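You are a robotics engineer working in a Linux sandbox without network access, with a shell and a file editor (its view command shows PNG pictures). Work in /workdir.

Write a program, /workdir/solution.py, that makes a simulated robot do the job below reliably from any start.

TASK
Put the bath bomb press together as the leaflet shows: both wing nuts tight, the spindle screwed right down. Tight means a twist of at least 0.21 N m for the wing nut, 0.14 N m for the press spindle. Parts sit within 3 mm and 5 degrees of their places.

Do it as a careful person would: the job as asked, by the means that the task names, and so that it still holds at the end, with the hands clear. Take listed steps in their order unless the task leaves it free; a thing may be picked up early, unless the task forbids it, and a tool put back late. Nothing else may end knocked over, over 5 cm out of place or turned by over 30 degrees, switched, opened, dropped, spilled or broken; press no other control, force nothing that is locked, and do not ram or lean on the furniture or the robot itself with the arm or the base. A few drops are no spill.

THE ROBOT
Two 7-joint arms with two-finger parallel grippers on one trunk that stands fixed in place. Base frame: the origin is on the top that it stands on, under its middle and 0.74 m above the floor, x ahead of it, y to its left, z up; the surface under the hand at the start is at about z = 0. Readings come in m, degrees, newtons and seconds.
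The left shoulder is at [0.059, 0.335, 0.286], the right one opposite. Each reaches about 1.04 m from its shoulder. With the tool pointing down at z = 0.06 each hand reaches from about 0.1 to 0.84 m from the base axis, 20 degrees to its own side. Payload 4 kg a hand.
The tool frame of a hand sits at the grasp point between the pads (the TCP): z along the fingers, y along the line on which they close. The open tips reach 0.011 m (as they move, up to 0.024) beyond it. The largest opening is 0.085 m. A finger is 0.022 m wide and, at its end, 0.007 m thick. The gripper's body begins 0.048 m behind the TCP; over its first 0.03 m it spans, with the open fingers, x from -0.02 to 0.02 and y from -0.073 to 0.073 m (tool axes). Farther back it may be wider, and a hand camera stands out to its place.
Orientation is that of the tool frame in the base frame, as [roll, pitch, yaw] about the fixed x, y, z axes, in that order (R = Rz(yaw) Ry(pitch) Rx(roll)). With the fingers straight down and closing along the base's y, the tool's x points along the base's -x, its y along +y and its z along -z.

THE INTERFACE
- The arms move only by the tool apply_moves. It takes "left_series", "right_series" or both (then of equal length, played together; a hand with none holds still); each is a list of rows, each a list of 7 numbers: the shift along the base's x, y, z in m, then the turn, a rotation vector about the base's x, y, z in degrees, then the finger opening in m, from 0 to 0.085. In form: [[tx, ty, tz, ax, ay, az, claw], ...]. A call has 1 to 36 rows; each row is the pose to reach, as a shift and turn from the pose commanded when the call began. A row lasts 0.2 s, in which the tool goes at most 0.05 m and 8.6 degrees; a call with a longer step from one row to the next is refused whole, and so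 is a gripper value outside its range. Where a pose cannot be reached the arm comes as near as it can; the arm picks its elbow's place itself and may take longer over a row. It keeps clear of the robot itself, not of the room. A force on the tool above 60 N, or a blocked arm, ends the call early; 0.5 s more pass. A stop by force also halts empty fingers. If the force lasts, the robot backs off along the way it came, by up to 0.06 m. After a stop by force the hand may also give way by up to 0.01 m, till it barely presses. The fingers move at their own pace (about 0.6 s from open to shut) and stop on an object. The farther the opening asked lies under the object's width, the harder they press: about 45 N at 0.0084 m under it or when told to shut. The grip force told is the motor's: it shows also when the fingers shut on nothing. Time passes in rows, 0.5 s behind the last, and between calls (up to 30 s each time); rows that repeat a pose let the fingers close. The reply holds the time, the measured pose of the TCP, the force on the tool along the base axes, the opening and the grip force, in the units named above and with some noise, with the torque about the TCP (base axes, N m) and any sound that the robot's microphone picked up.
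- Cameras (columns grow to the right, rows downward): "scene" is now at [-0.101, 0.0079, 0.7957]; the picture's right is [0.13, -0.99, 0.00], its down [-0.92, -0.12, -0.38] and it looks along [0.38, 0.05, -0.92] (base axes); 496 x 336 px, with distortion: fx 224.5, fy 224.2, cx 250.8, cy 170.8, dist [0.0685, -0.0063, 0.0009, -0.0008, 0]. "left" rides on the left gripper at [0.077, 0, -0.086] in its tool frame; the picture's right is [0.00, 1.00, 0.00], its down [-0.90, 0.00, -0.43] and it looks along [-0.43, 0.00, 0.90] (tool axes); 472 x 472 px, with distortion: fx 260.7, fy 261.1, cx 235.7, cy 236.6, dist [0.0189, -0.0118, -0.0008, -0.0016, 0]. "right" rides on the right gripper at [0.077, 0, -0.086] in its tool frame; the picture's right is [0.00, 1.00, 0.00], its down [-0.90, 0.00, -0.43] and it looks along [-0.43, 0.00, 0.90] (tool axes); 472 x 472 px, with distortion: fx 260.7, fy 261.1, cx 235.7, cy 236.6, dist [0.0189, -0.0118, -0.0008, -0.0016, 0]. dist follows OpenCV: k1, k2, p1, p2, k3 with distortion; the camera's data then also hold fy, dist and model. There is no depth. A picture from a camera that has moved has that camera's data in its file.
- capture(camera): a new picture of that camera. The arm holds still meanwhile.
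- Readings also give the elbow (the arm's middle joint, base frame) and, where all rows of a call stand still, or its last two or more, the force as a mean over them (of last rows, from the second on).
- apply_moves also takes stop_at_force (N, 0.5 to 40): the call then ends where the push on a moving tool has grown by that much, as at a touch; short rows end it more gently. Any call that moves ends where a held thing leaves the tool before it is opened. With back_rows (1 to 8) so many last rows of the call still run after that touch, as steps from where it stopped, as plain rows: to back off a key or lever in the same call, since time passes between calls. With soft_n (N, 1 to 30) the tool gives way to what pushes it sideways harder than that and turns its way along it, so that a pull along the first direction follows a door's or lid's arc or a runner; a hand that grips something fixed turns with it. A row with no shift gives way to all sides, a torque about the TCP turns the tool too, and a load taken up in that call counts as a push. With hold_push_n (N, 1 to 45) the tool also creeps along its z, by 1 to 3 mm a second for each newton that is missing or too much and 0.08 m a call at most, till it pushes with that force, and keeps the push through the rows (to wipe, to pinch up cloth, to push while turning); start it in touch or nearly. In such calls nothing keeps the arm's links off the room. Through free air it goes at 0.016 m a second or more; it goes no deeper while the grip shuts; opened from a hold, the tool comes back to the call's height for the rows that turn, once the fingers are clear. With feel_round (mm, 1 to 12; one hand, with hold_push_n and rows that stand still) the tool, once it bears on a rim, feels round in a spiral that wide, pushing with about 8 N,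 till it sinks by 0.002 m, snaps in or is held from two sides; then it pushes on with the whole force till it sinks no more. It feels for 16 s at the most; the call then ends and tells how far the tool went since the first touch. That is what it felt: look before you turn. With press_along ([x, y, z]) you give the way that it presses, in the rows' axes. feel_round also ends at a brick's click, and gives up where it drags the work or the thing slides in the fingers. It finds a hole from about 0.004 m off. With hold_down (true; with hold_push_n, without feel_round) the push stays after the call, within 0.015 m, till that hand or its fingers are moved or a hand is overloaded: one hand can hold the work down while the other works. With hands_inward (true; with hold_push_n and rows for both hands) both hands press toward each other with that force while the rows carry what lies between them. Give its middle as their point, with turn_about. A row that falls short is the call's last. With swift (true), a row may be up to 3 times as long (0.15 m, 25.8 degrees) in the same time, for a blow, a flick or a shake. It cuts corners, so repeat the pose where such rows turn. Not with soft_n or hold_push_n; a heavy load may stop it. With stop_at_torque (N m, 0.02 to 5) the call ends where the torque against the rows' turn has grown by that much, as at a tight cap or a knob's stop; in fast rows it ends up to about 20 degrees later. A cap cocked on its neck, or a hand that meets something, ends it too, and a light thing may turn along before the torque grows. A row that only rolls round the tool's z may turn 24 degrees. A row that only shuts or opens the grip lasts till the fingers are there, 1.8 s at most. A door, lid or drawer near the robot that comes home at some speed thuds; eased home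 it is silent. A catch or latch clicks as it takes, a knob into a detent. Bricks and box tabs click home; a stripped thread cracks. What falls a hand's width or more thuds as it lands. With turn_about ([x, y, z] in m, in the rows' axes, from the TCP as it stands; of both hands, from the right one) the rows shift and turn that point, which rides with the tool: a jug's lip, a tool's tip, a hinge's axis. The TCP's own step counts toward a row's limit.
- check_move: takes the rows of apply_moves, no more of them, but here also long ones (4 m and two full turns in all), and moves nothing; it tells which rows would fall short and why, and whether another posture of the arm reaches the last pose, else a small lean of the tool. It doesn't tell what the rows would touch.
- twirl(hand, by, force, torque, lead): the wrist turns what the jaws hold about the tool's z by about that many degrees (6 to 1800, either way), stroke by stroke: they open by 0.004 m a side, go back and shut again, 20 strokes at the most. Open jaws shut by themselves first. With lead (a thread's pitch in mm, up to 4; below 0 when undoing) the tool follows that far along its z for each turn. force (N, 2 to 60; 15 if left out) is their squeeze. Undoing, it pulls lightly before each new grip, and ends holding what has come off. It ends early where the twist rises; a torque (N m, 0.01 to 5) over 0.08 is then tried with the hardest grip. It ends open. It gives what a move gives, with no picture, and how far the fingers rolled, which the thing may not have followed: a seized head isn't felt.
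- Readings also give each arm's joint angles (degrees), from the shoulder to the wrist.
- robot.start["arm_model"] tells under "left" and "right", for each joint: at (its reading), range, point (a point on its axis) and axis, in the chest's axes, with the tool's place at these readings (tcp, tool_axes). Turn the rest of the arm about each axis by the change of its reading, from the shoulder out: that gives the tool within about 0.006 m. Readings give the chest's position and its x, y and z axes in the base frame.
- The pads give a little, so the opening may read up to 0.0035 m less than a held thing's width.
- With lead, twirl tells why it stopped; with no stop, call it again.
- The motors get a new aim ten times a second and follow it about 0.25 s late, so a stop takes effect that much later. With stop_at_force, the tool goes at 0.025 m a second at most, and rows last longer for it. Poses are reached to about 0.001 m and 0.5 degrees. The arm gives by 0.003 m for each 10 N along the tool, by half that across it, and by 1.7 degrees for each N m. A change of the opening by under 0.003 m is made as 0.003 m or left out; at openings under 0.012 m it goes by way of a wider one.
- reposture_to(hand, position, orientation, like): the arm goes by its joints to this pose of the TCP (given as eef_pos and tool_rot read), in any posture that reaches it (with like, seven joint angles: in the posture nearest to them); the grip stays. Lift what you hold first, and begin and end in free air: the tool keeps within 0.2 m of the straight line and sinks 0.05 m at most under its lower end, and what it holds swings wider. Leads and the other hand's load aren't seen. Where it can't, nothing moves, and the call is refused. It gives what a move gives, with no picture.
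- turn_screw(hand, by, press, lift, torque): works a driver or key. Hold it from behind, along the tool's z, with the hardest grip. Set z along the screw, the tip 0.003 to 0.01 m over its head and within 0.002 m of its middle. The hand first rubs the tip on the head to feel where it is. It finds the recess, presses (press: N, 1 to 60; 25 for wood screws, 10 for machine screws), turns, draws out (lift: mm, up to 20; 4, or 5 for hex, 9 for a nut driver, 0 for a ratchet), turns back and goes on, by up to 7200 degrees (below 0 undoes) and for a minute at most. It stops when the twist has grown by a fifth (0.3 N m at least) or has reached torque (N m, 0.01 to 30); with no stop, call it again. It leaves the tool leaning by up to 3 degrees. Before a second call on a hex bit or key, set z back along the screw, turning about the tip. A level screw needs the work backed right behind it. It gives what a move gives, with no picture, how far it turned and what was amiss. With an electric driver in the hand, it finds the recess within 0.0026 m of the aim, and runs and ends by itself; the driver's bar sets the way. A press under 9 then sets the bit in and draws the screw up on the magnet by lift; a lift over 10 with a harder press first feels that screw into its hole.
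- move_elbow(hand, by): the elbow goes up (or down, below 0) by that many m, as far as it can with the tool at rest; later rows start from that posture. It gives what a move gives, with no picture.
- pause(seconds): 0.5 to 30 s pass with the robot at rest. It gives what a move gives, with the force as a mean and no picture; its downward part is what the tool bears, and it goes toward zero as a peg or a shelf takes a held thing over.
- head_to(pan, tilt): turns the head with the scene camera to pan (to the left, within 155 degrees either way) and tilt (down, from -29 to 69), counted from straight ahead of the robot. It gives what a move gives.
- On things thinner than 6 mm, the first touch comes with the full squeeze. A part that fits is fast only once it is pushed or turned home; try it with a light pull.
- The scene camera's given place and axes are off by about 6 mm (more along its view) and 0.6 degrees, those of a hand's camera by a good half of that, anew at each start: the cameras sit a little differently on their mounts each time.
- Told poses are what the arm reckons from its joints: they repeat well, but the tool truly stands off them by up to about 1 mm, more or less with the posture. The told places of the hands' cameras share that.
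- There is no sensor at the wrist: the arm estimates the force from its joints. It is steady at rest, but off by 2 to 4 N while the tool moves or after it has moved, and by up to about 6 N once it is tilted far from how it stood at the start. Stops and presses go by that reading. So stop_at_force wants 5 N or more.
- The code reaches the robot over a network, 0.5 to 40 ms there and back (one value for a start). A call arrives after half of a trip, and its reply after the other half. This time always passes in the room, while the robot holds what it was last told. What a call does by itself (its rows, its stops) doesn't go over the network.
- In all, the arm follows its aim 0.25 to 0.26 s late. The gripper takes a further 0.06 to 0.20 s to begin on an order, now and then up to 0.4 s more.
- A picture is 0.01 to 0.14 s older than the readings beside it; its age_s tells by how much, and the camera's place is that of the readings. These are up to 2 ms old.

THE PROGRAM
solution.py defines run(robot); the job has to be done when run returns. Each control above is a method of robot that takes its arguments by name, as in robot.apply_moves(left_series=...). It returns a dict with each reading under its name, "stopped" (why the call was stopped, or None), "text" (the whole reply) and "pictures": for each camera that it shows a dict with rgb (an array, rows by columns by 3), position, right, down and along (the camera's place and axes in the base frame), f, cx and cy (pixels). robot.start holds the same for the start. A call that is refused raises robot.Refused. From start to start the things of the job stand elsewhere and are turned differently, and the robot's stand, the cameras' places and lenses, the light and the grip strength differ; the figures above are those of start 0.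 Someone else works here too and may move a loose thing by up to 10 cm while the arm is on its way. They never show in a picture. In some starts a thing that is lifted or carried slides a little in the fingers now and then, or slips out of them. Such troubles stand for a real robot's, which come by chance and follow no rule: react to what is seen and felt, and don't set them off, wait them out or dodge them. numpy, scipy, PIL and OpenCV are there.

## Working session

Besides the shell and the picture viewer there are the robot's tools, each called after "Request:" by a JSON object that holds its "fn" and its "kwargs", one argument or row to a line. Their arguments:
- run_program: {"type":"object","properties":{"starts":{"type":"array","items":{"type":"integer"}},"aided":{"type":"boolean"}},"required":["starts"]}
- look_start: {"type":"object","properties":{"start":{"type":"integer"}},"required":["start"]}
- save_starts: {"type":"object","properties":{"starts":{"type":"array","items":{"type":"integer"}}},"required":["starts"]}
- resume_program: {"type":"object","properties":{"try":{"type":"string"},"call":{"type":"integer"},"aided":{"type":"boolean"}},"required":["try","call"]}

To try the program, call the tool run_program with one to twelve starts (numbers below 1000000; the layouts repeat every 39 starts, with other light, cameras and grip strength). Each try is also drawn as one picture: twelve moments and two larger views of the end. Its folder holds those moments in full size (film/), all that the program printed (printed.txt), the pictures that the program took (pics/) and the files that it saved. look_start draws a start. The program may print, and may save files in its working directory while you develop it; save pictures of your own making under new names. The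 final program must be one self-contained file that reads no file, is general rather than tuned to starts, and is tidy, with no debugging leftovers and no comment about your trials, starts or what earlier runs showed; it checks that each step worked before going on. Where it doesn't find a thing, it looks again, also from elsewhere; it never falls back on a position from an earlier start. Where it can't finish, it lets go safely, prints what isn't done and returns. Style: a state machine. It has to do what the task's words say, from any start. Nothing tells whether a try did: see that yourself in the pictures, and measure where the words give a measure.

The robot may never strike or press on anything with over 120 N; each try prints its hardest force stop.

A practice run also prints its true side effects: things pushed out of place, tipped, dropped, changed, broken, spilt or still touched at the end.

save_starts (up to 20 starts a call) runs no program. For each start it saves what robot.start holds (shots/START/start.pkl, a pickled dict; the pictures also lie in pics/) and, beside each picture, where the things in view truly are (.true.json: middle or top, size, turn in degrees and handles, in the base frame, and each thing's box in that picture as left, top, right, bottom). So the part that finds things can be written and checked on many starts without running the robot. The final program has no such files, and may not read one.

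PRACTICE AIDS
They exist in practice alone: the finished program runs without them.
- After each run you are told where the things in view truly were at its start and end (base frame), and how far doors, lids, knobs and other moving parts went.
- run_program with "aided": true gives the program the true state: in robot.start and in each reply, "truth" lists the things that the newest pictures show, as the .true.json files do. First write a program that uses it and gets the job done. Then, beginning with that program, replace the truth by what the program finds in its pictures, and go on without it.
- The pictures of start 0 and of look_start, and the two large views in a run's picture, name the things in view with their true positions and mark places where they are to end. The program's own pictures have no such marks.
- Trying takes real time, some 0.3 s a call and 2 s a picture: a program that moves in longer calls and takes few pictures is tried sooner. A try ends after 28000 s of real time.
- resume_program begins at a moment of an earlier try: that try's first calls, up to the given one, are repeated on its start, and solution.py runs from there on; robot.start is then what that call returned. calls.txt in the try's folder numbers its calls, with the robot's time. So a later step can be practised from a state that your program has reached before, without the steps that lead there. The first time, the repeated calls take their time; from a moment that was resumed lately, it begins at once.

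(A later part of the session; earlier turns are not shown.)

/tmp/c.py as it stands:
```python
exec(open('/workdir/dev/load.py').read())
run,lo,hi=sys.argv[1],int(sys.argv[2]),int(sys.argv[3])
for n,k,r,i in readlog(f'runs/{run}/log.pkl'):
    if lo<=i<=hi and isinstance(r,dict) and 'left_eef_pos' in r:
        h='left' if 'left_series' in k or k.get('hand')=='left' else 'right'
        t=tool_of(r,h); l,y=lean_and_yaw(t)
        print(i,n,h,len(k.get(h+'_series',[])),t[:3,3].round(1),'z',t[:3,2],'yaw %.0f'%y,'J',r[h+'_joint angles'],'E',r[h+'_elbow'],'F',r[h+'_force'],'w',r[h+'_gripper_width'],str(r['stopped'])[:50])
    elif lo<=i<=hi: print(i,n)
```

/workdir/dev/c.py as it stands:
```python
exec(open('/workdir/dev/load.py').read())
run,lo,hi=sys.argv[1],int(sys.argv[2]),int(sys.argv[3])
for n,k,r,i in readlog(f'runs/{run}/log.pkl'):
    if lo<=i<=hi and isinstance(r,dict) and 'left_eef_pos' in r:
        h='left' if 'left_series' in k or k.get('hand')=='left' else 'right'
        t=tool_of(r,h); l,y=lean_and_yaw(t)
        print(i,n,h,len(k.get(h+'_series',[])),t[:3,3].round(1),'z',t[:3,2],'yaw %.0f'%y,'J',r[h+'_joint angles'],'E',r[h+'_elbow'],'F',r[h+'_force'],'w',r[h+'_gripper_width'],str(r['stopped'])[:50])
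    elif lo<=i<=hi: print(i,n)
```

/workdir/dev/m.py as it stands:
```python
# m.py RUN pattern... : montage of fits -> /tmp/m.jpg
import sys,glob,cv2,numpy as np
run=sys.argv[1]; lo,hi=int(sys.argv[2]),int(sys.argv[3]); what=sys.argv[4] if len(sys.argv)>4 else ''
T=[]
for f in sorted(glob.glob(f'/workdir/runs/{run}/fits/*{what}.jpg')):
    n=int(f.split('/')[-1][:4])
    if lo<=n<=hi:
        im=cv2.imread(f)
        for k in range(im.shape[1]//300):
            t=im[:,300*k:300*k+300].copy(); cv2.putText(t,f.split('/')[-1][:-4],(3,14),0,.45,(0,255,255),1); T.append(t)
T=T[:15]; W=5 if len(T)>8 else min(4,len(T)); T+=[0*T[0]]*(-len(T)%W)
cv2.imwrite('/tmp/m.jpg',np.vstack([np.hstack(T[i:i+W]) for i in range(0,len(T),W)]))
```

Request:
{"fn": "run_program", "kwargs": {
  "starts": [56,59,60,62,63,64,66,67,68,69,70,71],
  "aided": true
}}

```text
start 56: the program ran to its end; ended at 1517 s after 894 calls; force stops 0; side effects: none; picture: runs/028_start56/film.png
truly, at the start (base frame, m): press base middle [0.24, 0.194, 0.085], turned 84.0 degrees; riser ring middle [0.241, 0.366, 0.015], turned -82.0 degrees; mould sleeve middle [0.355, 0.409, 0.039], turned -87.0 degrees; upper die middle [0.198, 0.452, 0.032], turned 159.0 degrees; press platen middle [0.214, -0.09, 0.024], turned -115.0 degrees; cross bar middle [0.273, -0.117, 0.029], turned -115.0 degrees; return spring middle [0.322, 0.458, 0.059], turned -82.0 degrees; return spring middle [0.311, 0.532, 0.059], turned -82.0 degrees; press spindle middle [0.409, -0.167, 0.021], turned 114.0 degrees; wing nut middle [0.381, -0.031, 0.007], turned -53.0 degrees; wing nut middle [0.374, -0.077, 0.015], turned -142.0 degrees; leaflet middle [0.549, 0.264, 0.133], turned -89.0 degrees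; die and spring board middle [0.277, 0.452, 0.018], turned -82.0 degrees; bar and nut board middle [0.268, -0.115, 0.021], turned -115.0 degrees
truly, at the end (base frame, m): press base middle [0.24, 0.194, 0.085], turned 84.0 degrees; riser ring middle [0.24, 0.194, 0.023], turned -1.0 degrees; mould sleeve middle [0.24, 0.195, 0.061], turned -130.0 degrees; upper die middle [0.24, 0.195, 0.092], turned 39.0 degrees; press platen middle [0.24, 0.194, 0.122], turned -96.0 degrees; cross bar middle [0.24, 0.194, 0.151], turned -96.0 degrees; return spring middle [0.233, 0.124, 0.067], turned -78.0 degrees; return spring middle [0.247, 0.264, 0.067], turned -86.0 degrees; press spindle middle [0.24, 0.194, 0.165], turned -95.0 degrees; wing nut middle [0.232, 0.124, 0.166], turned 140.0 degrees; wing nut middle [0.247, 0.264, 0.166], turned 134.0 degrees; die and spring board middle [0.277, 0.452, 0.018], turned -82.0 degrees; leaflet middle [0.549, 0.264, 0.133], turned -89.0 degrees

start 59: the program ran to its end; ended at 1496 s after 876 calls; force stops 0; side effects: none; picture: runs/028_start59/film.png
truly, at the start (base frame, m): press base middle [0.208, 0.008, 0.085], turned -25.0 degrees; riser ring middle [0.205, 0.169, 0.015], turned -146.0 degrees; lower die middle [0.199, 0.364, 0.027], turned 56.0 degrees; mould sleeve middle [0.321, 0.183, 0.039], turned 78.0 degrees; upper die middle [0.385, 0.303, 0.028], turned 37.0 degrees; press platen middle [0.189, -0.266, 0.024], turned -91.0 degrees; cross bar middle [0.254, -0.267, 0.029], turned -91.0 degrees; return spring middle [0.322, 0.288, 0.059], turned -90.0 degrees; return spring middle [0.322, 0.363, 0.059], turned -90.0 degrees; press spindle middle [0.424, -0.314, 0.021],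 turned -40.0 degrees; wing nut middle [0.351, -0.1, 0.007], turned 126.0 degrees; wing nut middle [0.351, -0.251, 0.007], turned 69.0 degrees; leaflet middle [0.579, -0.013, 0.133], turned -91.0 degrees; bar and nut board middle [0.249, -0.267, 0.021], turned -91.0 degrees
truly, at the end (base frame, m): press base middle [0.208, 0.008, 0.085], turned -25.0 degrees; mould sleeve middle [0.208, 0.007, 0.061], turned 0.0 degrees; upper die middle [0.208, 0.008, 0.092], turned 73.0 degrees; press platen middle [0.207, 0.009, 0.122], turned -25.0 degrees; cross bar middle [0.208, 0.008, 0.151], turned -25.0 degrees; return spring middle [0.144, 0.037, 0.067], turned -81.0 degrees; press spindle middle [0.208, 0.008, 0.165], turned 125.0 degrees; wing nut middle [0.144, 0.037, 0.166], turned -32.0 degrees; die and spring board middle [0.277, 0.288, 0.018], turned -90.0 degrees; bar and nut board middle [0.249, -0.267, 0.021], turned -91.0 degrees

start 60: the program ran to its end; ended at 897 s after 639 calls; force stops 0; side effects: none; picture: runs/028_start60/film.png
truly, at the start (base frame, m): press base middle [0.374, -0.032, 0.085], turned 6.0 degrees; riser ring middle [0.392, 0.191, 0.015], turned 22.0 degrees; lower die middle [0.445, 0.354, 0.024], turned 20.0 degrees; mould sleeve middle [0.32, 0.262, 0.039], turned 30.0 degrees; upper die middle [0.312, 0.363, 0.032], turned 95.0 degrees; press platen middle [0.257, -0.282, 0.024], turned -81.0 degrees; cross bar middle [0.321, -0.271, 0.029], turned -81.0 degrees; return spring middle [0.404, 0.281, 0.059], turned -75.0 degrees; return spring middle [0.385, 0.353, 0.059], turned -75.0 degrees; press spindle middle [0.473, -0.367, 0.021], turned -29.0 degrees; wing nut middle [0.355, -0.135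, 0.007], turned 113.0 degrees; wing nut middle [0.375, -0.242, 0.017], turned -81.0 degrees; leaflet middle [0.61, -0.046, 0.133], turned -86.0 degrees; bar and nut board middle [0.316, -0.272, 0.021], turned -81.0 degrees; die and spring board middle [0.361, 0.269, 0.018], turned -75.0 degrees
truly, at the end (base frame, m): press base middle [0.374, -0.032, 0.085], turned 6.0 degrees; riser ring middle [0.374, -0.032, 0.023], turned 30.0 degrees; mould sleeve middle [0.375, -0.031, 0.061], turned 39.0 degrees; upper die middle [0.375, -0.032, 0.092], turned 102.0 degrees; press platen middle [0.374, -0.032, 0.122], turned 5.0 degrees; cross bar middle [0.374, -0.032, 0.151], turned 6.0 degrees; return spring middle [0.444, -0.026, 0.067], turned -80.0 degrees; return spring middle [0.305, -0.039, 0.067], turned -89.0 degrees; press spindle middle [0.473, -0.367, 0.021], turned -29.0 degrees; wing nut middle [0.38, 0.138, 0.01], turned -150.0 degrees; wing nut middle [0.305, -0.039, 0.166], turned 125.0 degrees; bar and nut board middle [0.316, -0.272, 0.021], turned -81.0 degrees; die and spring board middle [0.361, 0.269, 0.018], turned -75.0 degrees

start 62: the program ran to its end; ended at 1144 s after 653 calls; force stops 0; side effects: none; picture: runs/028_start62/film.png
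truly, at the start (base frame, m): press base middle [0.254, 0.022, 0.085], turned 98.0 degrees; riser ring middle [0.198, 0.242, 0.015], turned 166.0 degrees; lower die middle [0.218, 0.404, 0.027], turned 119.0 degrees; mould sleeve middle [0.285, 0.22, 0.039], turned 24.0 degrees; upper die middle [0.288, 0.387, 0.032], turned -9.0 degrees; press platen middle [0.24, -0.242, 0.024], turned -93.0 degrees; cross bar middle [0.305, -0.246, 0.029], turned -93.0 degrees; return spring middle [0.34, 0.312, 0.059], turned -98.0 degrees; return spring middle [0.351, 0.387, 0.059], turned -98.0 degrees; press spindle middle [0.392, -0.325, 0.018], turned 139.0 degrees; wing nut middle [0.367, -0.164, 0.017], turned -93.0 degrees; wing nut middle [0.391, -0.221, 0.015], turned -173.0 degrees; leaflet middle [0.571, 0.037, 0.133], turned -93.0 degrees; bar and nut board middle [0.3, -0.245, 0.021], turned -93.0 degrees; die and spring board middle [0.296, 0.319, 0.018], turned -98.0 degrees
truly, at the end (base frame, m): press base middle [0.254, 0.022, 0.085], turned 98.0 degrees; riser ring middle [0.254, 0.023, 0.023], turned 176.0 degrees; mould sleeve middle [0.253, 0.022, 0.061], turned 63.0 degrees; upper die middle [0.253, 0.022, 0.092], turned 67.0 degrees; press platen middle [0.255, 0.022, 0.122], turned -82.0 degrees; cross bar middle [0.254, 0.021, 0.151], turned 98.0 degrees; return spring middle [0.264, -0.047, 0.067], turned -99.0 degrees; return spring middle [0.244, 0.091, 0.067], turned -113.0 degrees; press spindle middle [0.254, 0.021, 0.165], turned -112.0 degrees; wing nut middle [0.263, -0.047, 0.166], turned -104.0 degrees; wing nut middle [0.244, 0.092, 0.166], turned 143.0 degrees; die and spring board middle [0.296, 0.319, 0.018], turned -98.0 degrees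; bar and nut board middle [0.299, -0.244, 0.021], turned -93.0 degrees

start 63: the program ran to its end; ended at 1364 s after 779 calls; force stops 0; side effects: none; picture: runs/028_start63/film.png
truly, at the start (base frame, m): press base middle [0.264, -0.014, 0.085], turned 159.0 degrees; riser ring middle [0.251, 0.233, 0.015], turned 40.0 degrees; lower die middle [0.282, 0.347, 0.027], turned -22.0 degrees; mould sleeve middle [0.421, 0.357, 0.035], turned -8.0 degrees; upper die middle [0.428, 0.117, 0.028], turned 29.0 degrees; press platen middle [0.314, -0.297, 0.024], turned -76.0 degrees; cross bar middle [0.377, -0.28, 0.029], turned -76.0 degrees; return spring middle [0.371, 0.249, 0.059], turned -81.0 degrees; return spring middle [0.359, 0.323, 0.059], turned -81.0 degrees; press spindle middle [0.487, -0.338, 0.021], turned 170.0 degrees; wing nut middle [0.421, -0.158, 0.015], turned 170.0 degrees; wing nut middle [0.416, -0.257, 0.014], turned -91.0 degrees; leaflet middle [0.613, -0.058, 0.133], turned -92.0 degrees; bar and nut board middle [0.372, -0.282, 0.021], turned -76.0 degrees; die and spring board middle [0.326, 0.242, 0.018], turned -81.0 degrees
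truly, at the end (base frame, m): press base middle [0.265, -0.014, 0.085], turned 158.0 degrees; mould sleeve middle [0.264, -0.012, 0.061], turned 41.0 degrees; press platen middle [0.265, -0.014, 0.122], turned -21.0 degrees; cross bar middle [0.265, -0.014, 0.151], turned -22.0 degrees; return spring middle [0.2, 0.012, 0.067], turned -80.0 degrees; return spring middle [0.329, -0.04, 0.067], turned -76.0 degrees; press spindle middle [0.265, -0.014, 0.165], turned 8.0 degrees; wing nut middle [0.2, 0.012, 0.166], turned -40.0 degrees; wing nut middle [0.33, -0.04, 0.166], turned -173.0 degrees; bar and nut board middle [0.372, -0.282, 0.021], turned -75.0 degrees; die and spring board middle [0.326, 0.242, 0.018], turned -81.0 degrees

start 64: the program ran to its end; ended at 1306 s after 742 calls; force stops 0; side effects: none; picture: runs/028_start64/film.png
truly, at the start (base frame, m): press base middle [0.221, 0.023, 0.085], turned -101.0 degrees; riser ring middle [0.199, 0.203, 0.015], turned 172.0 degrees; lower die middle [0.38, 0.41, 0.023], turned 156.0 degrees; mould sleeve middle [0.195, 0.311, 0.036], turned -36.0 degrees; upper die middle [0.228, 0.394, 0.032], turned -7.0 degrees; press platen middle [0.212, -0.245, 0.024], turned -92.0 degrees; cross bar middle [0.277, -0.247, 0.029], turned -92.0 degrees; return spring middle [0.342, 0.276, 0.059], turned -99.0 degrees; return spring middle [0.354, 0.35, 0.059], turned -99.0 degrees; press spindle middle [0.385, -0.319, 0.015], turned -153.0 degrees; wing nut middle [0.368, -0.036, 0.007], turned -59.0 degrees; wing nut middle [0.331, -0.2, 0.015], turned -152.0 degrees; leaflet middle [0.563, -0.004, 0.133], turned -88.0 degrees; bar and nut board middle [0.272, -0.247, 0.021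], turned -92.0 degrees; die and spring board middle [0.298, 0.283, 0.018], turned -99.0 degrees
truly, at the end (base frame, m): press base middle [0.221, 0.023, 0.085], turned -101.0 degrees; riser ring middle [0.221, 0.023, 0.023], turned -135.0 degrees; mould sleeve middle [0.221, 0.024, 0.061], turned 32.0 degrees; upper die middle [0.221, 0.023, 0.092], turned -113.0 degrees; press platen middle [0.222, 0.023, 0.122], turned -101.0 degrees; cross bar middle [0.222, 0.023, 0.151], turned -101.0 degrees; return spring middle [0.207, -0.046, 0.067], turned -109.0 degrees; return spring middle [0.235, 0.092, 0.067], turned -109.0 degrees; press spindle middle [0.222, 0.023, 0.165], turned -56.0 degrees; wing nut middle [0.208, -0.045, 0.166], turned -40.0 degrees; wing nut middle [0.234, 0.092, 0.166], turned -47.0 degrees; die and spring board middle [0.298, 0.283, 0.018], turned -99.0 degrees; bar and nut board middle [0.272, -0.249, 0.021], turned -92.0 degrees

start 66: the program ran to its end; ended at 1267 s after 714 calls; force stops 0; side effects: none; picture: runs/028_start66/film.png
truly, at the start (base frame, m): press base middle [0.33, 0.182, 0.085], turned -136.0 degrees; riser ring middle [0.287, 0.354, 0.015], turned 9.0 degrees; lower die middle [0.304, 0.564, 0.025], turned -177.0 degrees; mould sleeve middle [0.408, 0.357, 0.039], turned -43.0 degrees; upper die middle [0.294, 0.438, 0.032], turned 64.0 degrees; press platen middle [0.193, -0.078, 0.024], turned -122.0 degrees; cross bar middle [0.248, -0.113, 0.029], turned -122.0 degrees; return spring middle [0.428, 0.428, 0.059], turned -97.0 degrees; return spring middle [0.437, 0.502, 0.059], turned -97.0 degrees; press spindle middle [0.44, -0.092, 0.021], turned -98.0 degrees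; wing nut middle [0.35, -0.085, 0.014], turned 61.0 degrees; wing nut middle [0.283, -0.158, 0.015], turned -32.0 degrees; die and spring board middle [0.383, 0.433, 0.018], turned -97.0 degrees; leaflet middle [0.608, 0.161, 0.133], turned -91.0 degrees; bar and nut board middle [0.244, -0.11, 0.021], turned -122.0 degrees
truly, at the end (base frame, m): press base middle [0.33, 0.182, 0.085], turned -136.0 degrees; riser ring middle [0.33, 0.182, 0.023], turned 4.0 degrees; mould sleeve middle [0.329, 0.182, 0.061], turned -65.0 degrees; upper die middle [0.329, 0.181, 0.092], turned 28.0 degrees; press platen middle [0.33, 0.182, 0.122], turned -136.0 degrees; cross bar middle [0.33, 0.183, 0.151], turned -136.0 degrees; return spring middle [0.381, 0.23, 0.067], turned -100.0 degrees; return spring middle [0.281, 0.134, 0.067], turned -41.0 degrees; press spindle middle [0.33, 0.183, 0.165], turned -16.0 degrees; wing nut middle [0.38, 0.231, 0.166], turned 9.0 degrees; wing nut middle [0.28, 0.133, 0.166], turned -22.0 degrees; die and spring board middle [0.383, 0.433, 0.018], turned -97.0 degrees

start 67: the program ran to its end; ended at 1331 s after 789 calls; force stops 0; side effects: none; picture: runs/028_start67/film.png
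truly, at the start (base frame, m): press base middle [0.363, -0.015, 0.085], turned 33.0 degrees; riser ring middle [0.345, 0.17, 0.015], turned -90.0 degrees; lower die middle [0.369, 0.32, 0.027], turned -96.0 degrees; mould sleeve middle [0.438, 0.171, 0.039], turned -90.0 degrees; upper die middle [0.29, 0.328, 0.029], turned -172.0 degrees; press platen middle [0.263, -0.275, 0.024], turned -126.0 degrees; cross bar middle [0.316, -0.313, 0.029], turned -126.0 degrees; return spring middle [0.437, 0.251, 0.059], turned -90.0 degrees; return spring middle [0.436, 0.326, 0.059], turned -90.0 degrees; press spindle middle [0.325, -0.4, 0.047], turned -126.0 degrees; wing nut middle [0.391, -0.145, 0.007], turned 1.0 degrees; wing nut middle [0.387, -0.325, 0.015], turned -88.0 degrees; leaflet middle [0.617, 0.031, 0.133], turned -92.0 degrees; bar and nut board middle [0.312, -0.311, 0.021], turned -126.0 degrees; die and spring board middle [0.392, 0.251, 0.018], turned -90.0 degrees
truly, at the end (base frame, m): press base middle [0.363, -0.015, 0.085], turned 33.0 degrees; riser ring middle [0.363, -0.014, 0.023], turned -128.0 degrees; mould sleeve middle [0.362, -0.016, 0.061], turned -52.0 degrees; upper die middle [0.362, -0.014, 0.092], turned -141.0 degrees; press platen middle [0.363, -0.014, 0.122], turned -147.0 degrees; cross bar middle [0.363, -0.015, 0.151], turned 33.0 degrees; return spring middle [0.304, -0.052, 0.067], turned -81.0 degrees; return spring middle [0.421, 0.023, 0.067], turned -90.0 degrees; press spindle middle [0.363, -0.015, 0.165], turned -117.0 degrees; wing nut middle [0.421, 0.023, 0.166], turned -117.0 degrees; wing nut middle [0.304, -0.053, 0.166], turned -93.0 degrees; bar and nut board middle [0.312, -0.31, 0.021], turned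 -126.0 degrees; die and spring board middle [0.392, 0.251, 0.018], turned -90.0 degrees

start 68: the program ran to its end; ended at 1390 s after 785 calls; force stops 0; side effects: none; picture: runs/028_start68/film.png
truly, at the start (base frame, m): press base middle [0.266, 0.178, 0.085], turned 21.0 degrees; riser ring middle [0.215, 0.343, 0.015], turned 32.0 degrees; mould sleeve middle [0.332, 0.321, 0.035], turned 84.0 degrees; press platen middle [0.141, -0.061, 0.024], turned -101.0 degrees; cross bar middle [0.205, -0.073, 0.029], turned -101.0 degrees; return spring middle [0.287, 0.443, 0.059], turned -92.0 degrees; return spring middle [0.289, 0.518, 0.059], turned -92.0 degrees; press spindle middle [0.301, -0.208, 0.015], turned -148.0 degrees; wing nut middle [0.278, 0.0, 0.017], turned -101.0 degrees; wing nut middle [0.29, -0.063, 0.014], turned -54.0 degrees; leaflet middle [0.523, 0.091, 0.133], turned -91.0 degrees; bar and nut board middle [0.2, -0.072, 0.021], turned -101.0 degrees; die and spring board middle [0.242, 0.444, 0.018], turned -92.0 degrees
truly, at the end (base frame, m): press base middle [0.266, 0.178, 0.085], turned 21.0 degrees; riser ring middle [0.266, 0.178, 0.023], turned 54.0 degrees; mould sleeve middle [0.266, 0.179, 0.061], turned 36.0 degrees; upper die middle [0.265, 0.18, 0.092], turned 37.0 degrees; press platen middle [0.267, 0.178, 0.122], turned -159.0 degrees; cross bar middle [0.267, 0.178, 0.151], turned -159.0 degrees; return spring middle [0.201, 0.153, 0.067], turned -157.0 degrees; return spring middle [0.331, 0.204, 0.067], turned -89.0 degrees; press spindle middle [0.267, 0.178, 0.165], turned 21.0 degrees; wing nut middle [0.201, 0.153, 0.166], turned -81.0 degrees; wing nut middle [0.331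, 0.204, 0.166], turned -37.0 degrees; die and spring board middle [0.242, 0.444, 0.018], turned -92.0 degrees

start 69: the program ran to its end; ended at 1520 s after 856 calls; force stops 0; side effects: none; picture: runs/028_start69/film.png
truly, at the start (base frame, m): press base middle [0.253, 0.025, 0.085], turned -90.0 degrees; riser ring middle [0.238, 0.39, 0.015], turned 66.0 degrees; lower die middle [0.255, 0.279, 0.027], turned 170.0 degrees; mould sleeve middle [0.368, 0.184, 0.036], turned -16.0 degrees; upper die middle [0.185, 0.291, 0.032], turned -5.0 degrees; press platen middle [0.16, -0.242, 0.024], turned -84.0 degrees; cross bar middle [0.224, -0.236, 0.029], turned -84.0 degrees; return spring middle [0.312, 0.267, 0.059], turned -95.0 degrees; return spring middle [0.319, 0.342, 0.059], turned -95.0 degrees; press spindle middle [0.402, -0.351, 0.021], turned 136.0 degrees; wing nut middle [0.374, -0.052, 0.007], turned 24.0 degrees; wing nut middle [0.317, -0.186, 0.007], turned 34.0 degrees; leaflet middle [0.538, -0.06, 0.133], turned -95.0 degrees; bar and nut board middle [0.219, -0.236, 0.021], turned -84.0 degrees
truly, at the end (base frame, m): press base middle [0.253, 0.025, 0.085], turned -90.0 degrees; riser ring middle [0.253, 0.025, 0.023], turned -159.0 degrees; mould sleeve middle [0.254, 0.024, 0.061], turned -61.0 degrees; upper die middle [0.254, 0.025, 0.092], turned -29.0 degrees; press platen middle [0.252, 0.025, 0.122], turned -89.0 degrees; cross bar middle [0.254, 0.024, 0.151], turned -90.0 degrees; return spring middle [0.252, 0.095, 0.067], turned -114.0 degrees; return spring middle [0.254, -0.045, 0.067], turned -117.0 degrees; press spindle middle [0.254, 0.024, 0.165], turned 75.0 degrees; wing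 nut middle [0.252, 0.095, 0.166], turned -29.0 degrees; wing nut middle [0.253, -0.045, 0.166], turned 172.0 degrees; die and spring board middle [0.268, 0.271, 0.018], turned -95.0 degrees; bar and nut board middle [0.219, -0.235, 0.021], turned -84.0 degrees

start 70: the program ran to its end; ended at 1174 s after 659 calls; force stops 0; side effects: none; picture: runs/028_start70/film.png
truly, at the start (base frame, m): press base middle [0.31, 0.14, 0.085], turned 14.0 degrees; riser ring middle [0.251, 0.293, 0.015], turned -87.0 degrees; lower die middle [0.235, 0.505, 0.024], turned 81.0 degrees; mould sleeve middle [0.389, 0.26, 0.036], turned 78.0 degrees; upper die middle [0.185, 0.392, 0.028], turned -133.0 degrees; press platen middle [0.133, -0.105, 0.024], turned -87.0 degrees; cross bar middle [0.198, -0.101, 0.029], turned -87.0 degrees; return spring middle [0.34, 0.378, 0.059], turned -87.0 degrees; return spring middle [0.336, 0.452, 0.059], turned -87.0 degrees; press spindle middle [0.328, -0.207, 0.015], turned -130.0 degrees; wing nut middle [0.251, -0.013, 0.017], turned -87.0 degrees; wing nut middle [0.275, -0.098, 0.015], turned 76.0 degrees; leaflet middle [0.536, 0.145, 0.133], turned -89.0 degrees; die and spring board middle [0.295, 0.375, 0.018], turned -87.0 degrees; bar and nut board middle [0.193, -0.101, 0.021], turned -87.0 degrees
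truly, at the end (base frame, m): press base middle [0.31, 0.14, 0.085], turned 14.0 degrees; riser ring middle [0.31, 0.14, 0.023], turned -95.0 degrees; mould sleeve middle [0.31, 0.14, 0.061], turned 97.0 degrees; upper die middle [0.311, 0.141, 0.092], turned -100.0 degrees; press platen middle [0.31, 0.14, 0.122], turned -167.0 degrees; cross bar middle [0.309, 0.14, 0.151], turned -166.0 degrees; return spring middle [0.242, 0.124, 0.067], turned -107.0 degrees; return spring middle [0.378, 0.156, 0.067], turned -85.0 degrees; press spindle middle [0.309, 0.14, 0.165], turned -76.0 degrees; wing nut middle [0.242, 0.124, 0.166], turned -36.0 degrees; wing nut middle [0.378, 0.157, 0.166], turned 170.0 degrees; die and spring board middle [0.295, 0.375, 0.018], turned -87.0 degrees

start 71: the program ran to its end; ended at 1290 s after 756 calls; force stops 0; side effects: none; picture: runs/028_start71/film.png
truly, at the start (base frame, m): press base middle [0.352, 0.174, 0.085], turned 155.0 degrees; riser ring middle [0.323, 0.323, 0.015], turned 69.0 degrees; lower die middle [0.234, 0.555, 0.025], turned -54.0 degrees; mould sleeve middle [0.414, 0.565, 0.035], turned -6.0 degrees; upper die middle [0.235, 0.421, 0.032], turned -103.0 degrees; press platen middle [0.187, -0.086, 0.024], turned -89.0 degrees; cross bar middle [0.252, -0.085, 0.029], turned -89.0 degrees; return spring middle [0.366, 0.433, 0.059], turned -88.0 degrees; return spring middle [0.363, 0.508, 0.059], turned -88.0 degrees; press spindle middle [0.34, -0.166, 0.028], turned -41.0 degrees; wing nut middle [0.29, 0.01, 0.015], turned 90.0 degrees; wing nut middle [0.303, -0.094, 0.015], turned -85.0 degrees; leaflet middle [0.6, 0.271, 0.133], turned -94.0 degrees; bar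 and nut board middle [0.247, -0.085, 0.021], turned -89.0 degrees; die and spring board middle [0.321, 0.431, 0.018], turned -88.0 degrees
truly, at the end (base frame, m): press base middle [0.352, 0.174, 0.085], turned 154.0 degrees; riser ring middle [0.352, 0.174, 0.023], turned 95.0 degrees; mould sleeve middle [0.352, 0.174, 0.061], turned -22.0 degrees; upper die middle [0.353, 0.173, 0.092], turned -142.0 degrees; press platen middle [0.352, 0.174, 0.122], turned -25.0 degrees; cross bar middle [0.351, 0.175, 0.151], turned -26.0 degrees; return spring middle [0.288, 0.204, 0.067], turned -85.0 degrees; return spring middle [0.414, 0.144, 0.067], turned -80.0 degrees; press spindle middle [0.351, 0.175, 0.165], turned -116.0 degrees; wing nut middle [0.288, 0.204, 0.166], turned -28.0 degrees; wing nut middle [0.415, 0.144, 0.166], turned -178.0 degrees; die and spring board middle [0.321, 0.431, 0.018], turned -88.0 degrees
```

```bash
cd /workdir; python3 dev/ev.py 028_ | cut -c1-900; tail -n 5 runs/028_start60/printed.txt
```

```text
== 028_start56 [892 t=1511 cpu=175] 11 finish spindle states [28, 9, 9, 9, 9, 9, 9, 9, 16, 22, 21, 2]
   45:0gra SLIP; 45:0gra!the riser ring is not in the fingers; 52:0sur; 52:0sur!the right arm did not arrive; 59:0sur; 299:4ins felt; 428:8han; 439:8car held0.17; 542:DETOUR; 566:9gra!the wing nut is not in the fingers; 573:9sur; 629:9han; 778:10car block0.00; 784:10ins felt; 815:10ins felt; 815:10ins felt
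   8scr:16 8/-0.2/T0.23 7/-0.2/T0.41 9/-0.2/T0.56 | 9scr:15 55/-0.1/T0.22 12/-0.2/T0.39 13/-0.2/T0.63 | 10scr:14 167/-0.4/T0.16 7/-0.5/T0.27 6/-0.5/T0.7
== 028_start59 [874 t=1490 cpu=163] 11 finish spindle states [10, 9, 9, 9, 9, 9, 9, 9, 16, 37, 21, 2]
   127:2ins felt; 194:4ins felt; 226:5ins SLIP; 226:5ins felt; 226:5ins!the spring is not in the fingers; 321:8han; 451:9han; 486:9car SLIP; 486:9car!the left arm did not arrive; 491:9sur; 538:9nud; 560:9gra SLIP; 560:9gra!the wing nut is not in the fingers; 567:9sur; 745:10loc seen0.32; 770:10car block0.32
   8scr:15 56/-0.2/T0.26 9/-0.2/T0.37 10/-0.2/T0.6 | 9scr:15 58/-0.2/T0.29 7/-0.2/T0.13 12/-0.2/T0.59 | 10scr:13 180/0.4/T0.03 180/-0.5/T0.22 1/-0.5/T0.82
== 028_start60 [637 t=892 cpu=105] 9 finish wing nut states [10, 9, 9, 9, 9, 9, 9, 9, 9, 46]
   182:4ins felt; 218:5ins felt; 423:9han; 445:9han; 478:9car SLIP; 478:9car!the left arm did not arrive; 482:9sur
   8scr:18 28/-0.1/T0.16 13/-0.2/T0.45 8/-0.2/T0.41
== 028_start62 [651 t=1136 cpu=89] 11 finish spindle states [10, 9, 9, 9, 9, 9, 9, 9, 9, 16, 15, 2]
   408:9han
   8scr:15 53/-0.1/T0.25 14/-0.2/T0.4 11/-0.2/T0.53 | 9scr:15 39/-0.1/T0.08 23/-0.2/T0.28 8/-0.2/T0.48 | 10scr:14 164/-0.4/T0.14 15/-0.5/T0.25 2/-0.5/T0.74
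== 028_start63 [777 t=1356 cpu=114] 11 finish spindle states [10, 9, 10, 9, 9, 9, 9, 9, 16, 16, 21, 2]
   102:2loc seen0.17; 102:2loc seen0.26; 207:4ins felt; 240:5ins felt; 341:8han; 352:8car held0.27; 506:9han; 649:10car held0.32
   8scr:23 12/-0.1/T0.22 9/-0.2/T0.34 9/-0.2/T0.53 | 9scr:18 40/-0.1/T0.17 16/-0.2/T0.34 18/-0.2/T0.64 | 10scr:13 180/0.4/T0.03 180/-0.5/T0.27 1/-0.5/T0.68
== 028_start64 [740 t=1301 cpu=100] 11 finish spindle states [10, 9, 9, 9, 9, 11, 9, 9, 16, 16, 21, 2]
   192:4ins felt; 237:5ins felt; 329:8han; 473:9han; 636:10car block0.00; 642:10ins felt
   8scr:18 16/-0.1/T0.21 7/-0.2/T0.4 8/-0.2/T0.52 | 9scr:17 19/-0.1/T0.29 12/-0.2/T0.36 10/-0.2/T0.53 | 10scr:14 172/-0.5/T0.21 5/-0.5/T0.22 4/-0.5/T0.89
== 028_start66 [712 t=1263 cpu=100] 11 finish spindle states [16, 9, 9, 9, 12, 9, 9, 9, 16, 16, 15, 2]
   137:2ins felt; 205:4ins felt; 205:4ins!the spring did not go home; 215:4ins felt; 342:8han; 459:DETOUR; 481:9han
   8scr:15 55/-0.2/T0.2 11/-0.2/T0.4 9/-0.2/T0.55 | 9scr:15 55/-0.2/T0.23 9/-0.2/T0.4 10/-0.2/T0.44 | 10scr:13 180/0.4/T0.02 179/-0.5/T0.15 1/-0.5/T0.79
== 028_start67 [787 t=1327 cpu=148] 11 finish spindle states [17, 9, 9, 9, 9, 9, 9, 9, 21, 16, 9, 2]
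   48:0car SLIP; 48:0car!the left arm did not arrive; 52:0sur; 373:8nud; 373:8nud!there is no way to take the wing nut; 374:8sur; 428:8han; 438:8car held0.29; 551:9han
   8scr:14 180/-0.0/T-0.04 44/-0.1/T0.07 17/-0.2/T0.64 | 9scr:18 50/-0.1/T0.3 11/-0.2/T0.27 8/-0.2/T0.52 | 10scr:18 34/-0.5/T0.22 5/-0.5/T0.24 0/-0.5/T0.88
== 028_start68 [783 t=1386 cpu=161] 11 finish spindle states [10, 9, 22, 9, 9, 9, 16, 9, 9, 16, 15, 2]
   111:2car SLIP; 111:2car!the left arm did not arrive; 115:2sur; 257:4ins felt; 293:5ins felt; 320:6car SLIP; 320:6car!the left arm did not arrive; 325:6sur; 539:9han; 550:9car held0.22; 710:10ins felt; 710:10ins felt
   8scr:14 180/-0.0/T0.36 54/-0.1/T0.26 12/-0.2/T0.51 | 9scr:16 47/-0.1/T0.25 13/-0.2/T0.29 7/-0.2/T0.48 | 10scr:14 170/-0.5/T0.25 9/-0.5/T0.26 1/-0.5/T0.95
== 028_start69 [854 t=1515 cpu=174] 11 finish spindle states [16, 9, 9, 13, 9, 9, 9, 16, 16, 16, 21, 2]
   0:DETOUR; 149:2ins felt; 161:3loc!the right arm did not arrive; 164:3sur; 293:5ins felt; 324:DETOUR; 360:7car SLIP; 360:7car!the left arm did not arrive; 365:7sur; 454:8han; 494:8ins felt; 592:9han; 747:10car block0.00; 783:10ins felt; 783:10ins felt
   8scr:16 8/-0.2/T0.33 7/-0.2/T0.28 7/-0.2/T0.49 | 9scr:15 51/-0.1/T0.34 9/-0.2/T0.26 8/-0.2/T0.41 | 10scr:13 180/0.4/T0.03 170/-0.5/T0.2 11/-0.5/T1.04
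== 028_start70 [657 t=1170 cpu=96] 11 finish spindle states [10, 9, 9, 9, 9, 9, 9, 9, 9, 16, 15, 2]
   192:4ins felt; 387:DETOUR; 414:9han; 551:10ins felt
   8scr:14 180/-0.0/T-0.03 56/-0.2/T0.39 18/-0.2/T0.5 | 9scr:16 12/-0.2/T0.35 8/-0.2/T0.31 9/-0.2/T0.62 | 10scr:14 51/0.4/T0.01 179/-0.5/T0.3 1/-0.5/T0.74
== 028_start71 [754 t=1283 cpu=117] 11 finish spindle states [10, 9, 9, 9, 9, 9, 9, 9, 16, 23, 21, 2]
   122:2ins felt; 320:8han; 470:9han; 602:DETOUR; 629:10car held0.27
   8scr:15 180/-0.0/T0.06 62/-0.2/T0.36 11/-0.2/T0.58 | 9scr:14 181/-0.0/T0.09 57/-0.2/T0.31 16/-0.2/T0.49 | 10scr:13 180/0.4/T-0.08 180/-0.5/T0.15 1/-0.5/T0.68
```

```bash
cd /workdir; python3 dev/show.py 028_start60 9 9 | cut -c1-520; python3 dev/m.py 028_start60 520 640
```

```text
== 028_start60

9 LOC wing nut [408 t628] seen 0.60 e[-0.0 0.7 -0.0] t90.0/92 plan right cost 11.6 w 9 lean 2 yaw -66 to table False |appr414 seen 0.66 e[0.4 0.0 -0.0] t90.0/92 |gras418 gripped 9.2 24.9 |hand423 held 0.72 e[-0.2 0.2 0.4] t89.9/92 |carr424 held 0.67 e[-0.3 -0.4 0.2] t86.9/90 |inse427 inserted 0.3 [-0.9 -0.1] [-0.2 1.5 -1.3] |rele429
9 LOC wing nut [431 t656] seen 0.55 e[-0.0 0.8 -0.0] t90.0/90 plan right cost 3.2 w 9 lean 16 yaw -60 to table False |appr437 seen 0.67 e[0.3 -0.2 -0.0] t90.0/90 |gras440 gripped 8.9 25.1 |hand445 held 0.65 e[-0.6 0.5 0.2] t89.7/88 held 0.56 e[-0.2 -0.6 -0.2] t39.6/39 taken 3.6 [0.0 0.4 -0.2] [1.3 0.2 -0.7] |carr455 held 1.00 |inse460 inserted -1.0 [0.5 0.1] [1.5 0.6 1.6] |rele462
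9 LOC wing nut [464 t701] seen 0.66 e[1.0 0.1 0.9] t0.0/0 plan left cost 3.7 w 14 lean 0 yaw -150 to base True |appr470 seen 0.68 e[0.2 -0.3 0.9] t0.0/0 |gras473 gripped 13.9 22.4 |carr478 stop 480 row 7: the held thing left the tool SETBACK the left arm did not arrive |reco480
9 SUR wing nut [482 t718]
9 LOC wing nut [522 t759] seen 0.60 e[0.8 -0.6 -0.0] t0.0/0 plan left cost 3.4 w 14 lean 0 yaw 30 to table False |appr529 seen 0.65 e[1.1 -0.0 -0.0] t0.0/0 |gras532 gripped 4.0 0.0
9 LOC wing nut [538 t796] seen 0.55 e[1.6 -0.1 -0.0] t0.0/0 plan left cost 3.4 w 16 lean 0 yaw 60 to table False |appr544 seen 0.76 e[1.8 -0.0 -0.0] t0.0/0 |gras547 gripped 6.3 0.1
9 LOC wing nut [553 t811] seen 0.65 e[1.5 0.3 -0.0] t0.0/0 plan left cost 3.4 w 14 lean 0 yaw 30 to table False |appr559 seen 0.61 e[1.8 0.3 -0.0] t0.0/0 |gras562 gripped 5.0 0.0
9 LOC wing nut [568 t826] seen 0.63 e[1.1 0.1 -0.0] t0.0/0 plan left cost 3.7 w 16 lean 0 yaw 60 to table False |appr574 seen 0.72 e[1.3 0.4 -0.0] t0.0/0 |gras577 gripped 5.6 0.1
9 LOC wing nut [583 t840] seen 0.61 e[1.4 0.4 -0.0] t0.0/0 plan left cost 3.4 w 14 lean 0 yaw 30 to table False |appr589 seen 0.60 e[2.1 0.8 -0.0] t0.0/0 |gras592 gripped 3.6 21.4
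9 LOC wing nut [598 t855] seen 0.65 e[0.9 -0.4 -0.0] t0.0/0 plan left cost 3.7 w 16 lean 0 yaw 60 to table False |appr604 seen 0.76 e[1.0 -0.1 -0.0] t0.0/0 |gras607 gripped 5.9 0.0
9 LOC wing nut [613 t870] seen 0.62 e[0.9 -0.0 -0.0] t0.0/0 plan left cost 3.4 w 14 lean 0 yaw 30 to table False |appr619 seen 0.59 e[1.4 0.3 -0.0] t0.0/0 |gras622 gripped 4.0 0.2
9 LOC wing nut [628 t885] seen 0.62 e[1.2 -0.4 -0.0] t0.0/0 plan left cost 3.7 w 16 lean 0 yaw -120 to table False |appr634 seen 0.66 e[0.8 -0.9 -0.0] t0.0/0 |fini637 Not done (the left arm did not arrive): wing nut, spindle
```

View /tmp/m.jpg

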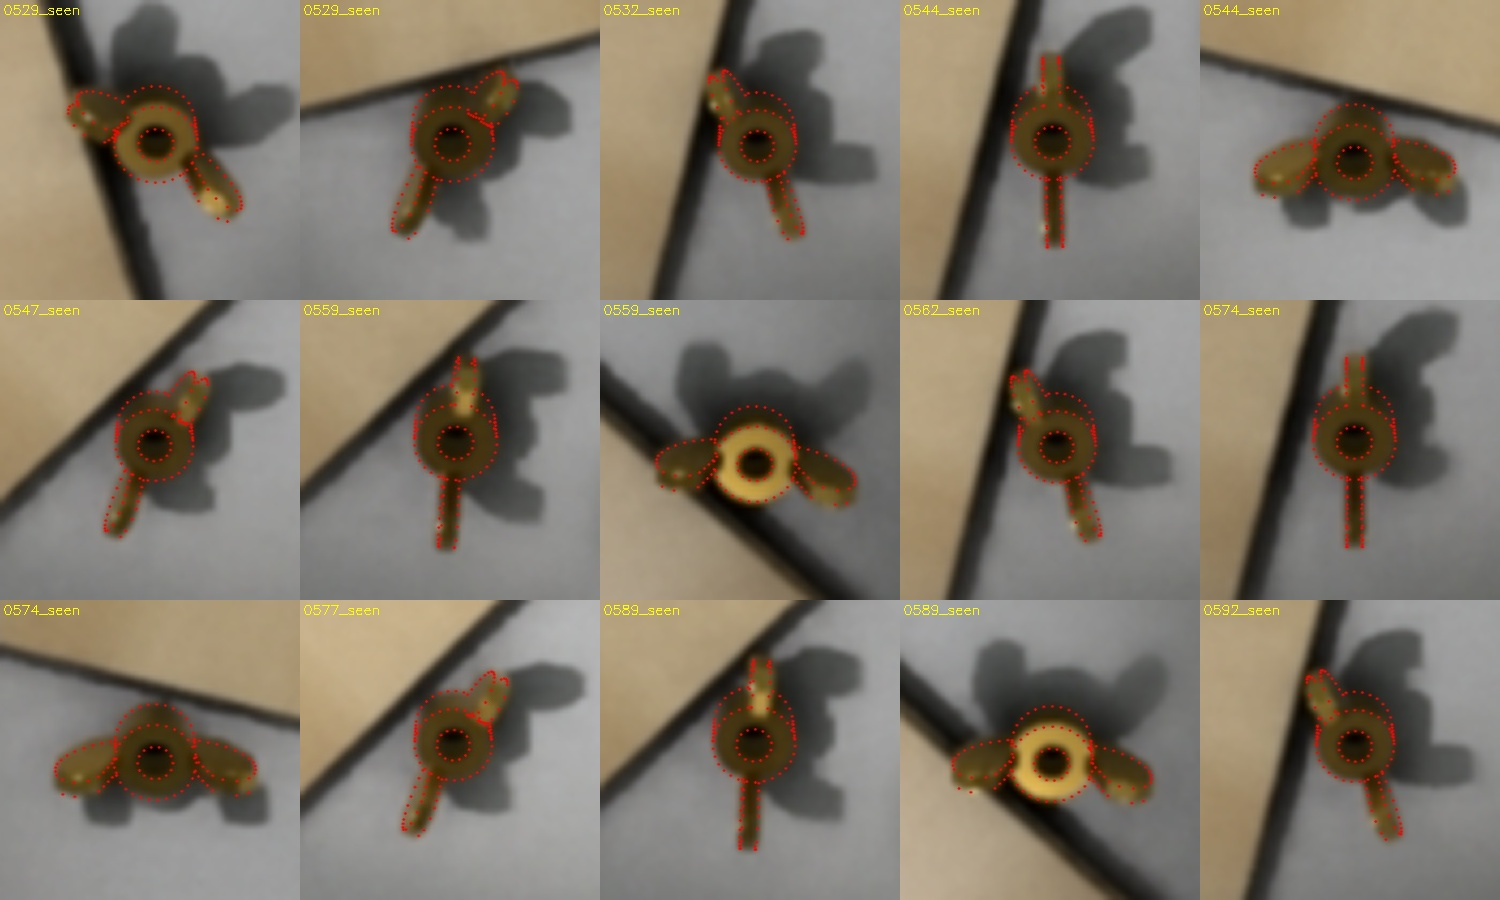

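```bash
cd /workdir; python3 dev/c.py 028_start60 529 538 | cut -c1-230; awk '/^\[/{n=substr($1,2)+0} n>=482&&n<=535' runs/028_start60/dev.txt | cut -c1-700
```

```text
529 capture
530 check_move
531 apply_moves left 8 [380.3 137.4 108.7] z [ 0.01 -0.   -1.  ] yaw 30 J [38.7, 25.2, 10.4, 117.4, -7.2, 37.6, -53.4] E [0.2041, 0.2219, 0.6659] F [0.4, 1.0, 1.6] w 0.03 None
532 capture
533 apply_moves left 3 [379.3 138.2  72.9] z [ 0.  0. -1.] yaw 30 J [37.7, 29.8, 9.2, 119.2, -8.7, 31.5, -52.2] E [0.2289, 0.2061, 0.6511] F [-0.2, 1.3, 0.3] w 0.03 None
534 apply_moves left 8 [380.3 137.8  36.5] z [-0.01  0.   -1.  ] yaw 30 J [36.3, 35.0, 7.6, 120.0, -10.1, 25.9, -50.9] E [0.2579, 0.1911, 0.63] F [1.3, 1.5, -0.7] w 0.03 None
535 apply_moves left 1 [380.4 137.8  34.1] z [ 0. -0. -1.] yaw 30 J [36.3, 35.2, 7.6, 120.5, -10.2, 24.8, -50.9] E [0.259, 0.19, 0.6289] F [0.8, 1.5, 0.1] w 0.03 None
536 apply_moves left 1 [380.4 137.8  34. ] z [ 0.  0. -1.] yaw 30 J [36.3, 35.2, 7.6, 120.5, -10.2, 24.8, -50.9] E [0.259, 0.19, 0.6289] F [0.7, 1.5, 0.2] w 0.004 None
537 apply_moves left 1 [380.4 137.8  34. ] z [ 0.  0. -1.] yaw 30 J [36.3, 35.2, 7.6, 120.5, -10.2, 24.8, -50.9] E [0.259, 0.19, 0.6289] F [0.6, 1.3, 0.1] w 0.03 None
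538 apply_moves left 4 [381.1 137.8  63.5] z [ 0. -0. -1.] yaw 30 J [37.3, 31.1, 9.0, 119.4, -9.1, 29.9, -51.7] E [0.237, 0.2021, 0.6461] F [-0.6, -1.0, -0.2] w 0.03 None
[482 t=718 cpu=77] 9 survey wing nut
    [('leafle', (611, -47, 130, 0)), ('base', (375, -32, 84, 0)), ('bar bo', (316, -272, 21, 0)), ('die bo', (362, 269, 18, 0)), ('riser ', (375, -32, 23, 1)), ('lower ', (375, -31, 49, 0)), ('sleeve', (376, -30, 62, 0)), ('upper ', (376, -31, 93, 1)), ('spring', (306, -38, 67, 0)), ('spring', (445, -26, 67, 1)), ('platen', (375, -32, 123, 1)), ('cross ', (374, -32, 152, 1)), ('wing n', (306, -39, 166, 0)), ('wing n', (379, 139, 9, 7)), ('spindl', (473, -367, 20, 89))]
[522 t=759 cpu=97] 9 choose wing nut
[522 t=759 cpu=97] 9 locate wing nut
    seen 0.60 moved [ 0.36 -1.94  1.06] turned [-6.73  1.88 -5.69] | vs truth [ 0.81 -0.6  -0.03] tilt 0.0/0
    plan left cost 3.4 w 14 lean 0 yaw 30 to table False
[529 t=786 cpu=97] 9 approach wing nut
    seen 0.65 moved [ 0.34  0.51 -0.01] turned [0.   0.   0.01] | vs truth [ 1.16 -0.09 -0.03] tilt 0.0/0
[532 t=788 cpu=98] 9 grasp wing nut
    at [ 0.25 -0.11  0.52]
    gripped 4.0 0.0 [0.7 1.5 0.2]
```

```bash
cd /workdir; python3 dev/show.py 028_start67 8 8 | cut -c1-330 | head -5; python3 dev/c.py 028_start56 45 62 | cut -c1-250; python3 dev/c.py 028_start69 159 166 | cut -c1-200; python3 dev/show.py 028_start69 10 10 | cut -c1-600|head -4
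```

```text
== 028_start67

8 LOC wing nut [367 t503] seen 0.48 e[-0.5 0.1 -0.2] t90.0/90 |nudg373 SETBACK there is no way to take the wing nut |reco373
8 SUR wing nut [374 t516]
8 LOC wing nut [414 t555] seen 0.41 e[-0.6 0.1 0.9] t89.9/90 plan right cost 4.5 w 9 lean 17 yaw 91 to table False |appr420 seen 0.49 e[-0.5 1.9 0.9] t89.9/90 |gras423 gripped 9.1 34.3 |hand428 held 0.51 e[0.2 1.7 1.4] t89.9/89 held 0.52 e[0.2 -0.9 1.1] t39.9/41 taken 3.4 [-0.3 0.9 -0.2] [0.9 2.4 1.5] |carr438 held 0.29 e[2.9 1.
45 capture
46 apply_moves right 3 [240.5 359.3  69.1] z [ 0.03  0.13 -0.99] yaw 78 J [73.1, 63.0, -6.1, 46.2, 6.1, 63.3, -0.3] E [0.174, 0.0271, 0.4771] F [-1.2, 2.1, 2.1] w 0.0741 None
47 apply_moves right 8 [241.1 363.6  32.6] z [ 0.02  0.13 -0.99] yaw 78 J [72.9, 66.5, -6.4, 45.4, 6.0, 60.9, 0.5] E [0.1779, 0.0372, 0.4549] F [0.5, 0.2, 2.4] w 0.0741 None
48 apply_moves right 2 [241.  364.2  29.4] z [ 0.02  0.13 -0.99] yaw 78 J [73.0, 66.7, -6.2, 45.3, 6.0, 60.7, -0.1] E [0.178, 0.0379, 0.453] F [0.6, 0.7, 2.6] w 0.0741 None
49 apply_moves right 1 [241.1 364.3  29.7] z [ 0.02  0.13 -0.99] yaw 78 J [73.0, 66.7, -6.2, 45.3, 6.0, 60.7, -0.1] E [0.178, 0.0379, 0.453] F [0.7, 0.7, 3.0] w 0.0571 None
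50 apply_moves right 4 [241.  364.1  47.5] z [ 0.02  0.13 -0.99] yaw 78 J [73.0, 65.5, -6.3, 44.7, 5.9, 62.6, 0.0] E [0.1769, 0.0339, 0.4609] F [-0.3, 0.8, 2.7] w 0.0479 stopped in row 4 (right hand): the held thing left
51 apply_moves right 1 [241.  364.1  47.4] z [ 0.02  0.13 -0.99] yaw 78 J [73.0, 65.5, -6.3, 44.7, 5.9, 62.6, 0.0] E [0.1769, 0.0339, 0.4609] F [-0.3, 0.7, 2.6] w 0.068 None
52 apply_moves right 4 [240.4 360.4  77.7] z [ 0.02  0.13 -0.99] yaw 78 J [72.9, 62.9, -6.5, 44.7, 5.8, 65.1, 0.0] E [0.1752, 0.026, 0.4779] F [-0.2, -0.5, 2.2] w 0.068 None
53 apply_moves left 1 [299.4 540.1 329.8] z [-0. -0. -1.] yaw 50 J [-5.2, 1.0, 37.4, 101.5, -0.6, 78.0, -7.5] E [0.071, 0.3381, 0.7061] F [-0.4, -0.6, 2.0] w 0.0853 None
54 check_move
55 apply_moves left 1 [299.4 540.1 329.8] z [-0. -0. -1.] yaw 50 J [-5.2, 1.0, 37.4, 101.5, -0.6, 78.0, -7.5] E [0.071, 0.3381, 0.7061] F [-0.3, -0.5, 1.9] w 0.0853 None
56 apply_moves right 7 [239.7 358.9 281.8] z [ 0.03  0.13 -0.99] yaw 78 J [74.9, 65.0, -5.9, 1.8, 5.2, 105.3, 2.3] E [0.1638, 0.0369, 0.4639] F [-1.7, 0.4, 2.9] w 0.068 None
57 apply_moves right 1 [239.7 358.8 281.1] z [ 0.03  0.13 -0.99] yaw 78 J [74.9, 65.1, -5.9, 1.9, 5.2, 105.3, 2.3] E [0.1638, 0.0369, 0.4639] F [-1.3, 0.5, 2.6] w 0.0853 None
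58 move_elbow right 0 [239.8 358.8 281.1] z [ 0.03  0.13 -0.99] yaw 78 J [74.9, 65.1, -5.9, 1.9, 5.2, 105.3, 2.3] E [0.1638, 0.0369, 0.4639] F [-1.3, 0.5, 2.6] w 0.0853 None
59 apply_moves right 4 [239.  356.  290.9] z [ 0.03  0.14 -0.99] yaw 78 J [75.0, 64.4, -4.3, 1.5, 3.7, 106.1, 2.3] E [0.164, 0.035, 0.4679] F [-1.5, 0.0, 2.3] w 0.0853 None
60 apply_moves left 1 [299.7 540.  330.5] z [-0. -0. -1.] yaw 50 J [-5.2, 1.1, 37.4, 101.3, -0.6, 78.2, -7.5] E [0.071, 0.3381, 0.7061] F [-0.6, -0.2, 2.0] w 0.0853 None
61 check_move
62 apply_moves left 1 [299.6 540.  330.5] z [ 0.  0. -1.] yaw 50 J [-5.2, 0.7, 37.3, 101.7, -0.5, 77.7, -7.0] E [0.068, 0.3372, 0.7068] F [-1.0, -1.7, 2.1] w 0.0853 None
159 check_move
160 apply_moves left 25 [252.8  25.5 145.2] z [ 0.    0.01 -1.  ] yaw 60 J [70.1, 20.1, 16.0, 116.6, -7.5, 44.5, -110.0] E [0.1148, 0.1941, 0.6799] F [0.7, 0.0, 0.3] w 0.0665 None
161 capture
162 check_move
163 apply_moves left 18 [299.4 539.5 330.6] z [-0. -0. -1.] yaw 50 J [6.0, 0.7, 48.8, 101.7, -0.6, 78.1, -6.8] E [0.0711, 0.336, 0.7061] F [1.3, 0.6, 3.1] w 0.0665 None
164 apply_moves right 4 [ 300.1 -540.1  360.4] z [ 0.  0. -1.] yaw -50 J [14.7, -0.6, 56.6, 97.0, 0.4, 83.4, -8.4] E [0.0629, -0.3382, 0.707] F [-0.3, -1.6, 1.1] w 0.0607 None
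165 apply_moves right 1 [ 300.1 -540.1  360.5] z [ 0.  0. -1.] yaw -50 J [14.7, -0.6, 56.6, 97.0, 0.4, 83.4, -8.4] E [0.0629, -0.3382, 0.707] F [-0.3, -1.6, 1.1] w 0.0607 None
166 check_move
== 028_start69

10 LOC spindle [707 t1173] seen 0.43 e[-1.2 0.1 0.0] t90.0/90 plan right cost 32.9 w 21 lean 0 yaw 60 to table False |appr715 seen 0.53 e[-0.8 0.6 0.0] t90.0/90 |gras718 gripped 20.7 36.0 |carr723 held 0.48 e[-0.4 0.6 -1.0] t90.0/91 |inse727 inserted -2.7 [1.1 -0.0] [0.6 -2.7 6.7] |rele729
10 LOC spindle [731 t1206] seen 0.51 e[1.4 -1.4 0.2] t76.2/75 plan left cost 24.9 w 48 lean 39 yaw 137 to bar board False |appr739 seen 0.59 e[0.5 -1.2 0.2] t76.2/75 |gras742 gripped 48.1 35.8 |carr747 held 0.58 held 0.58 block 0.0 |inse754 inserted -2.1 [0.0 0.0] [0.1 1.5 3.] |rele760
```

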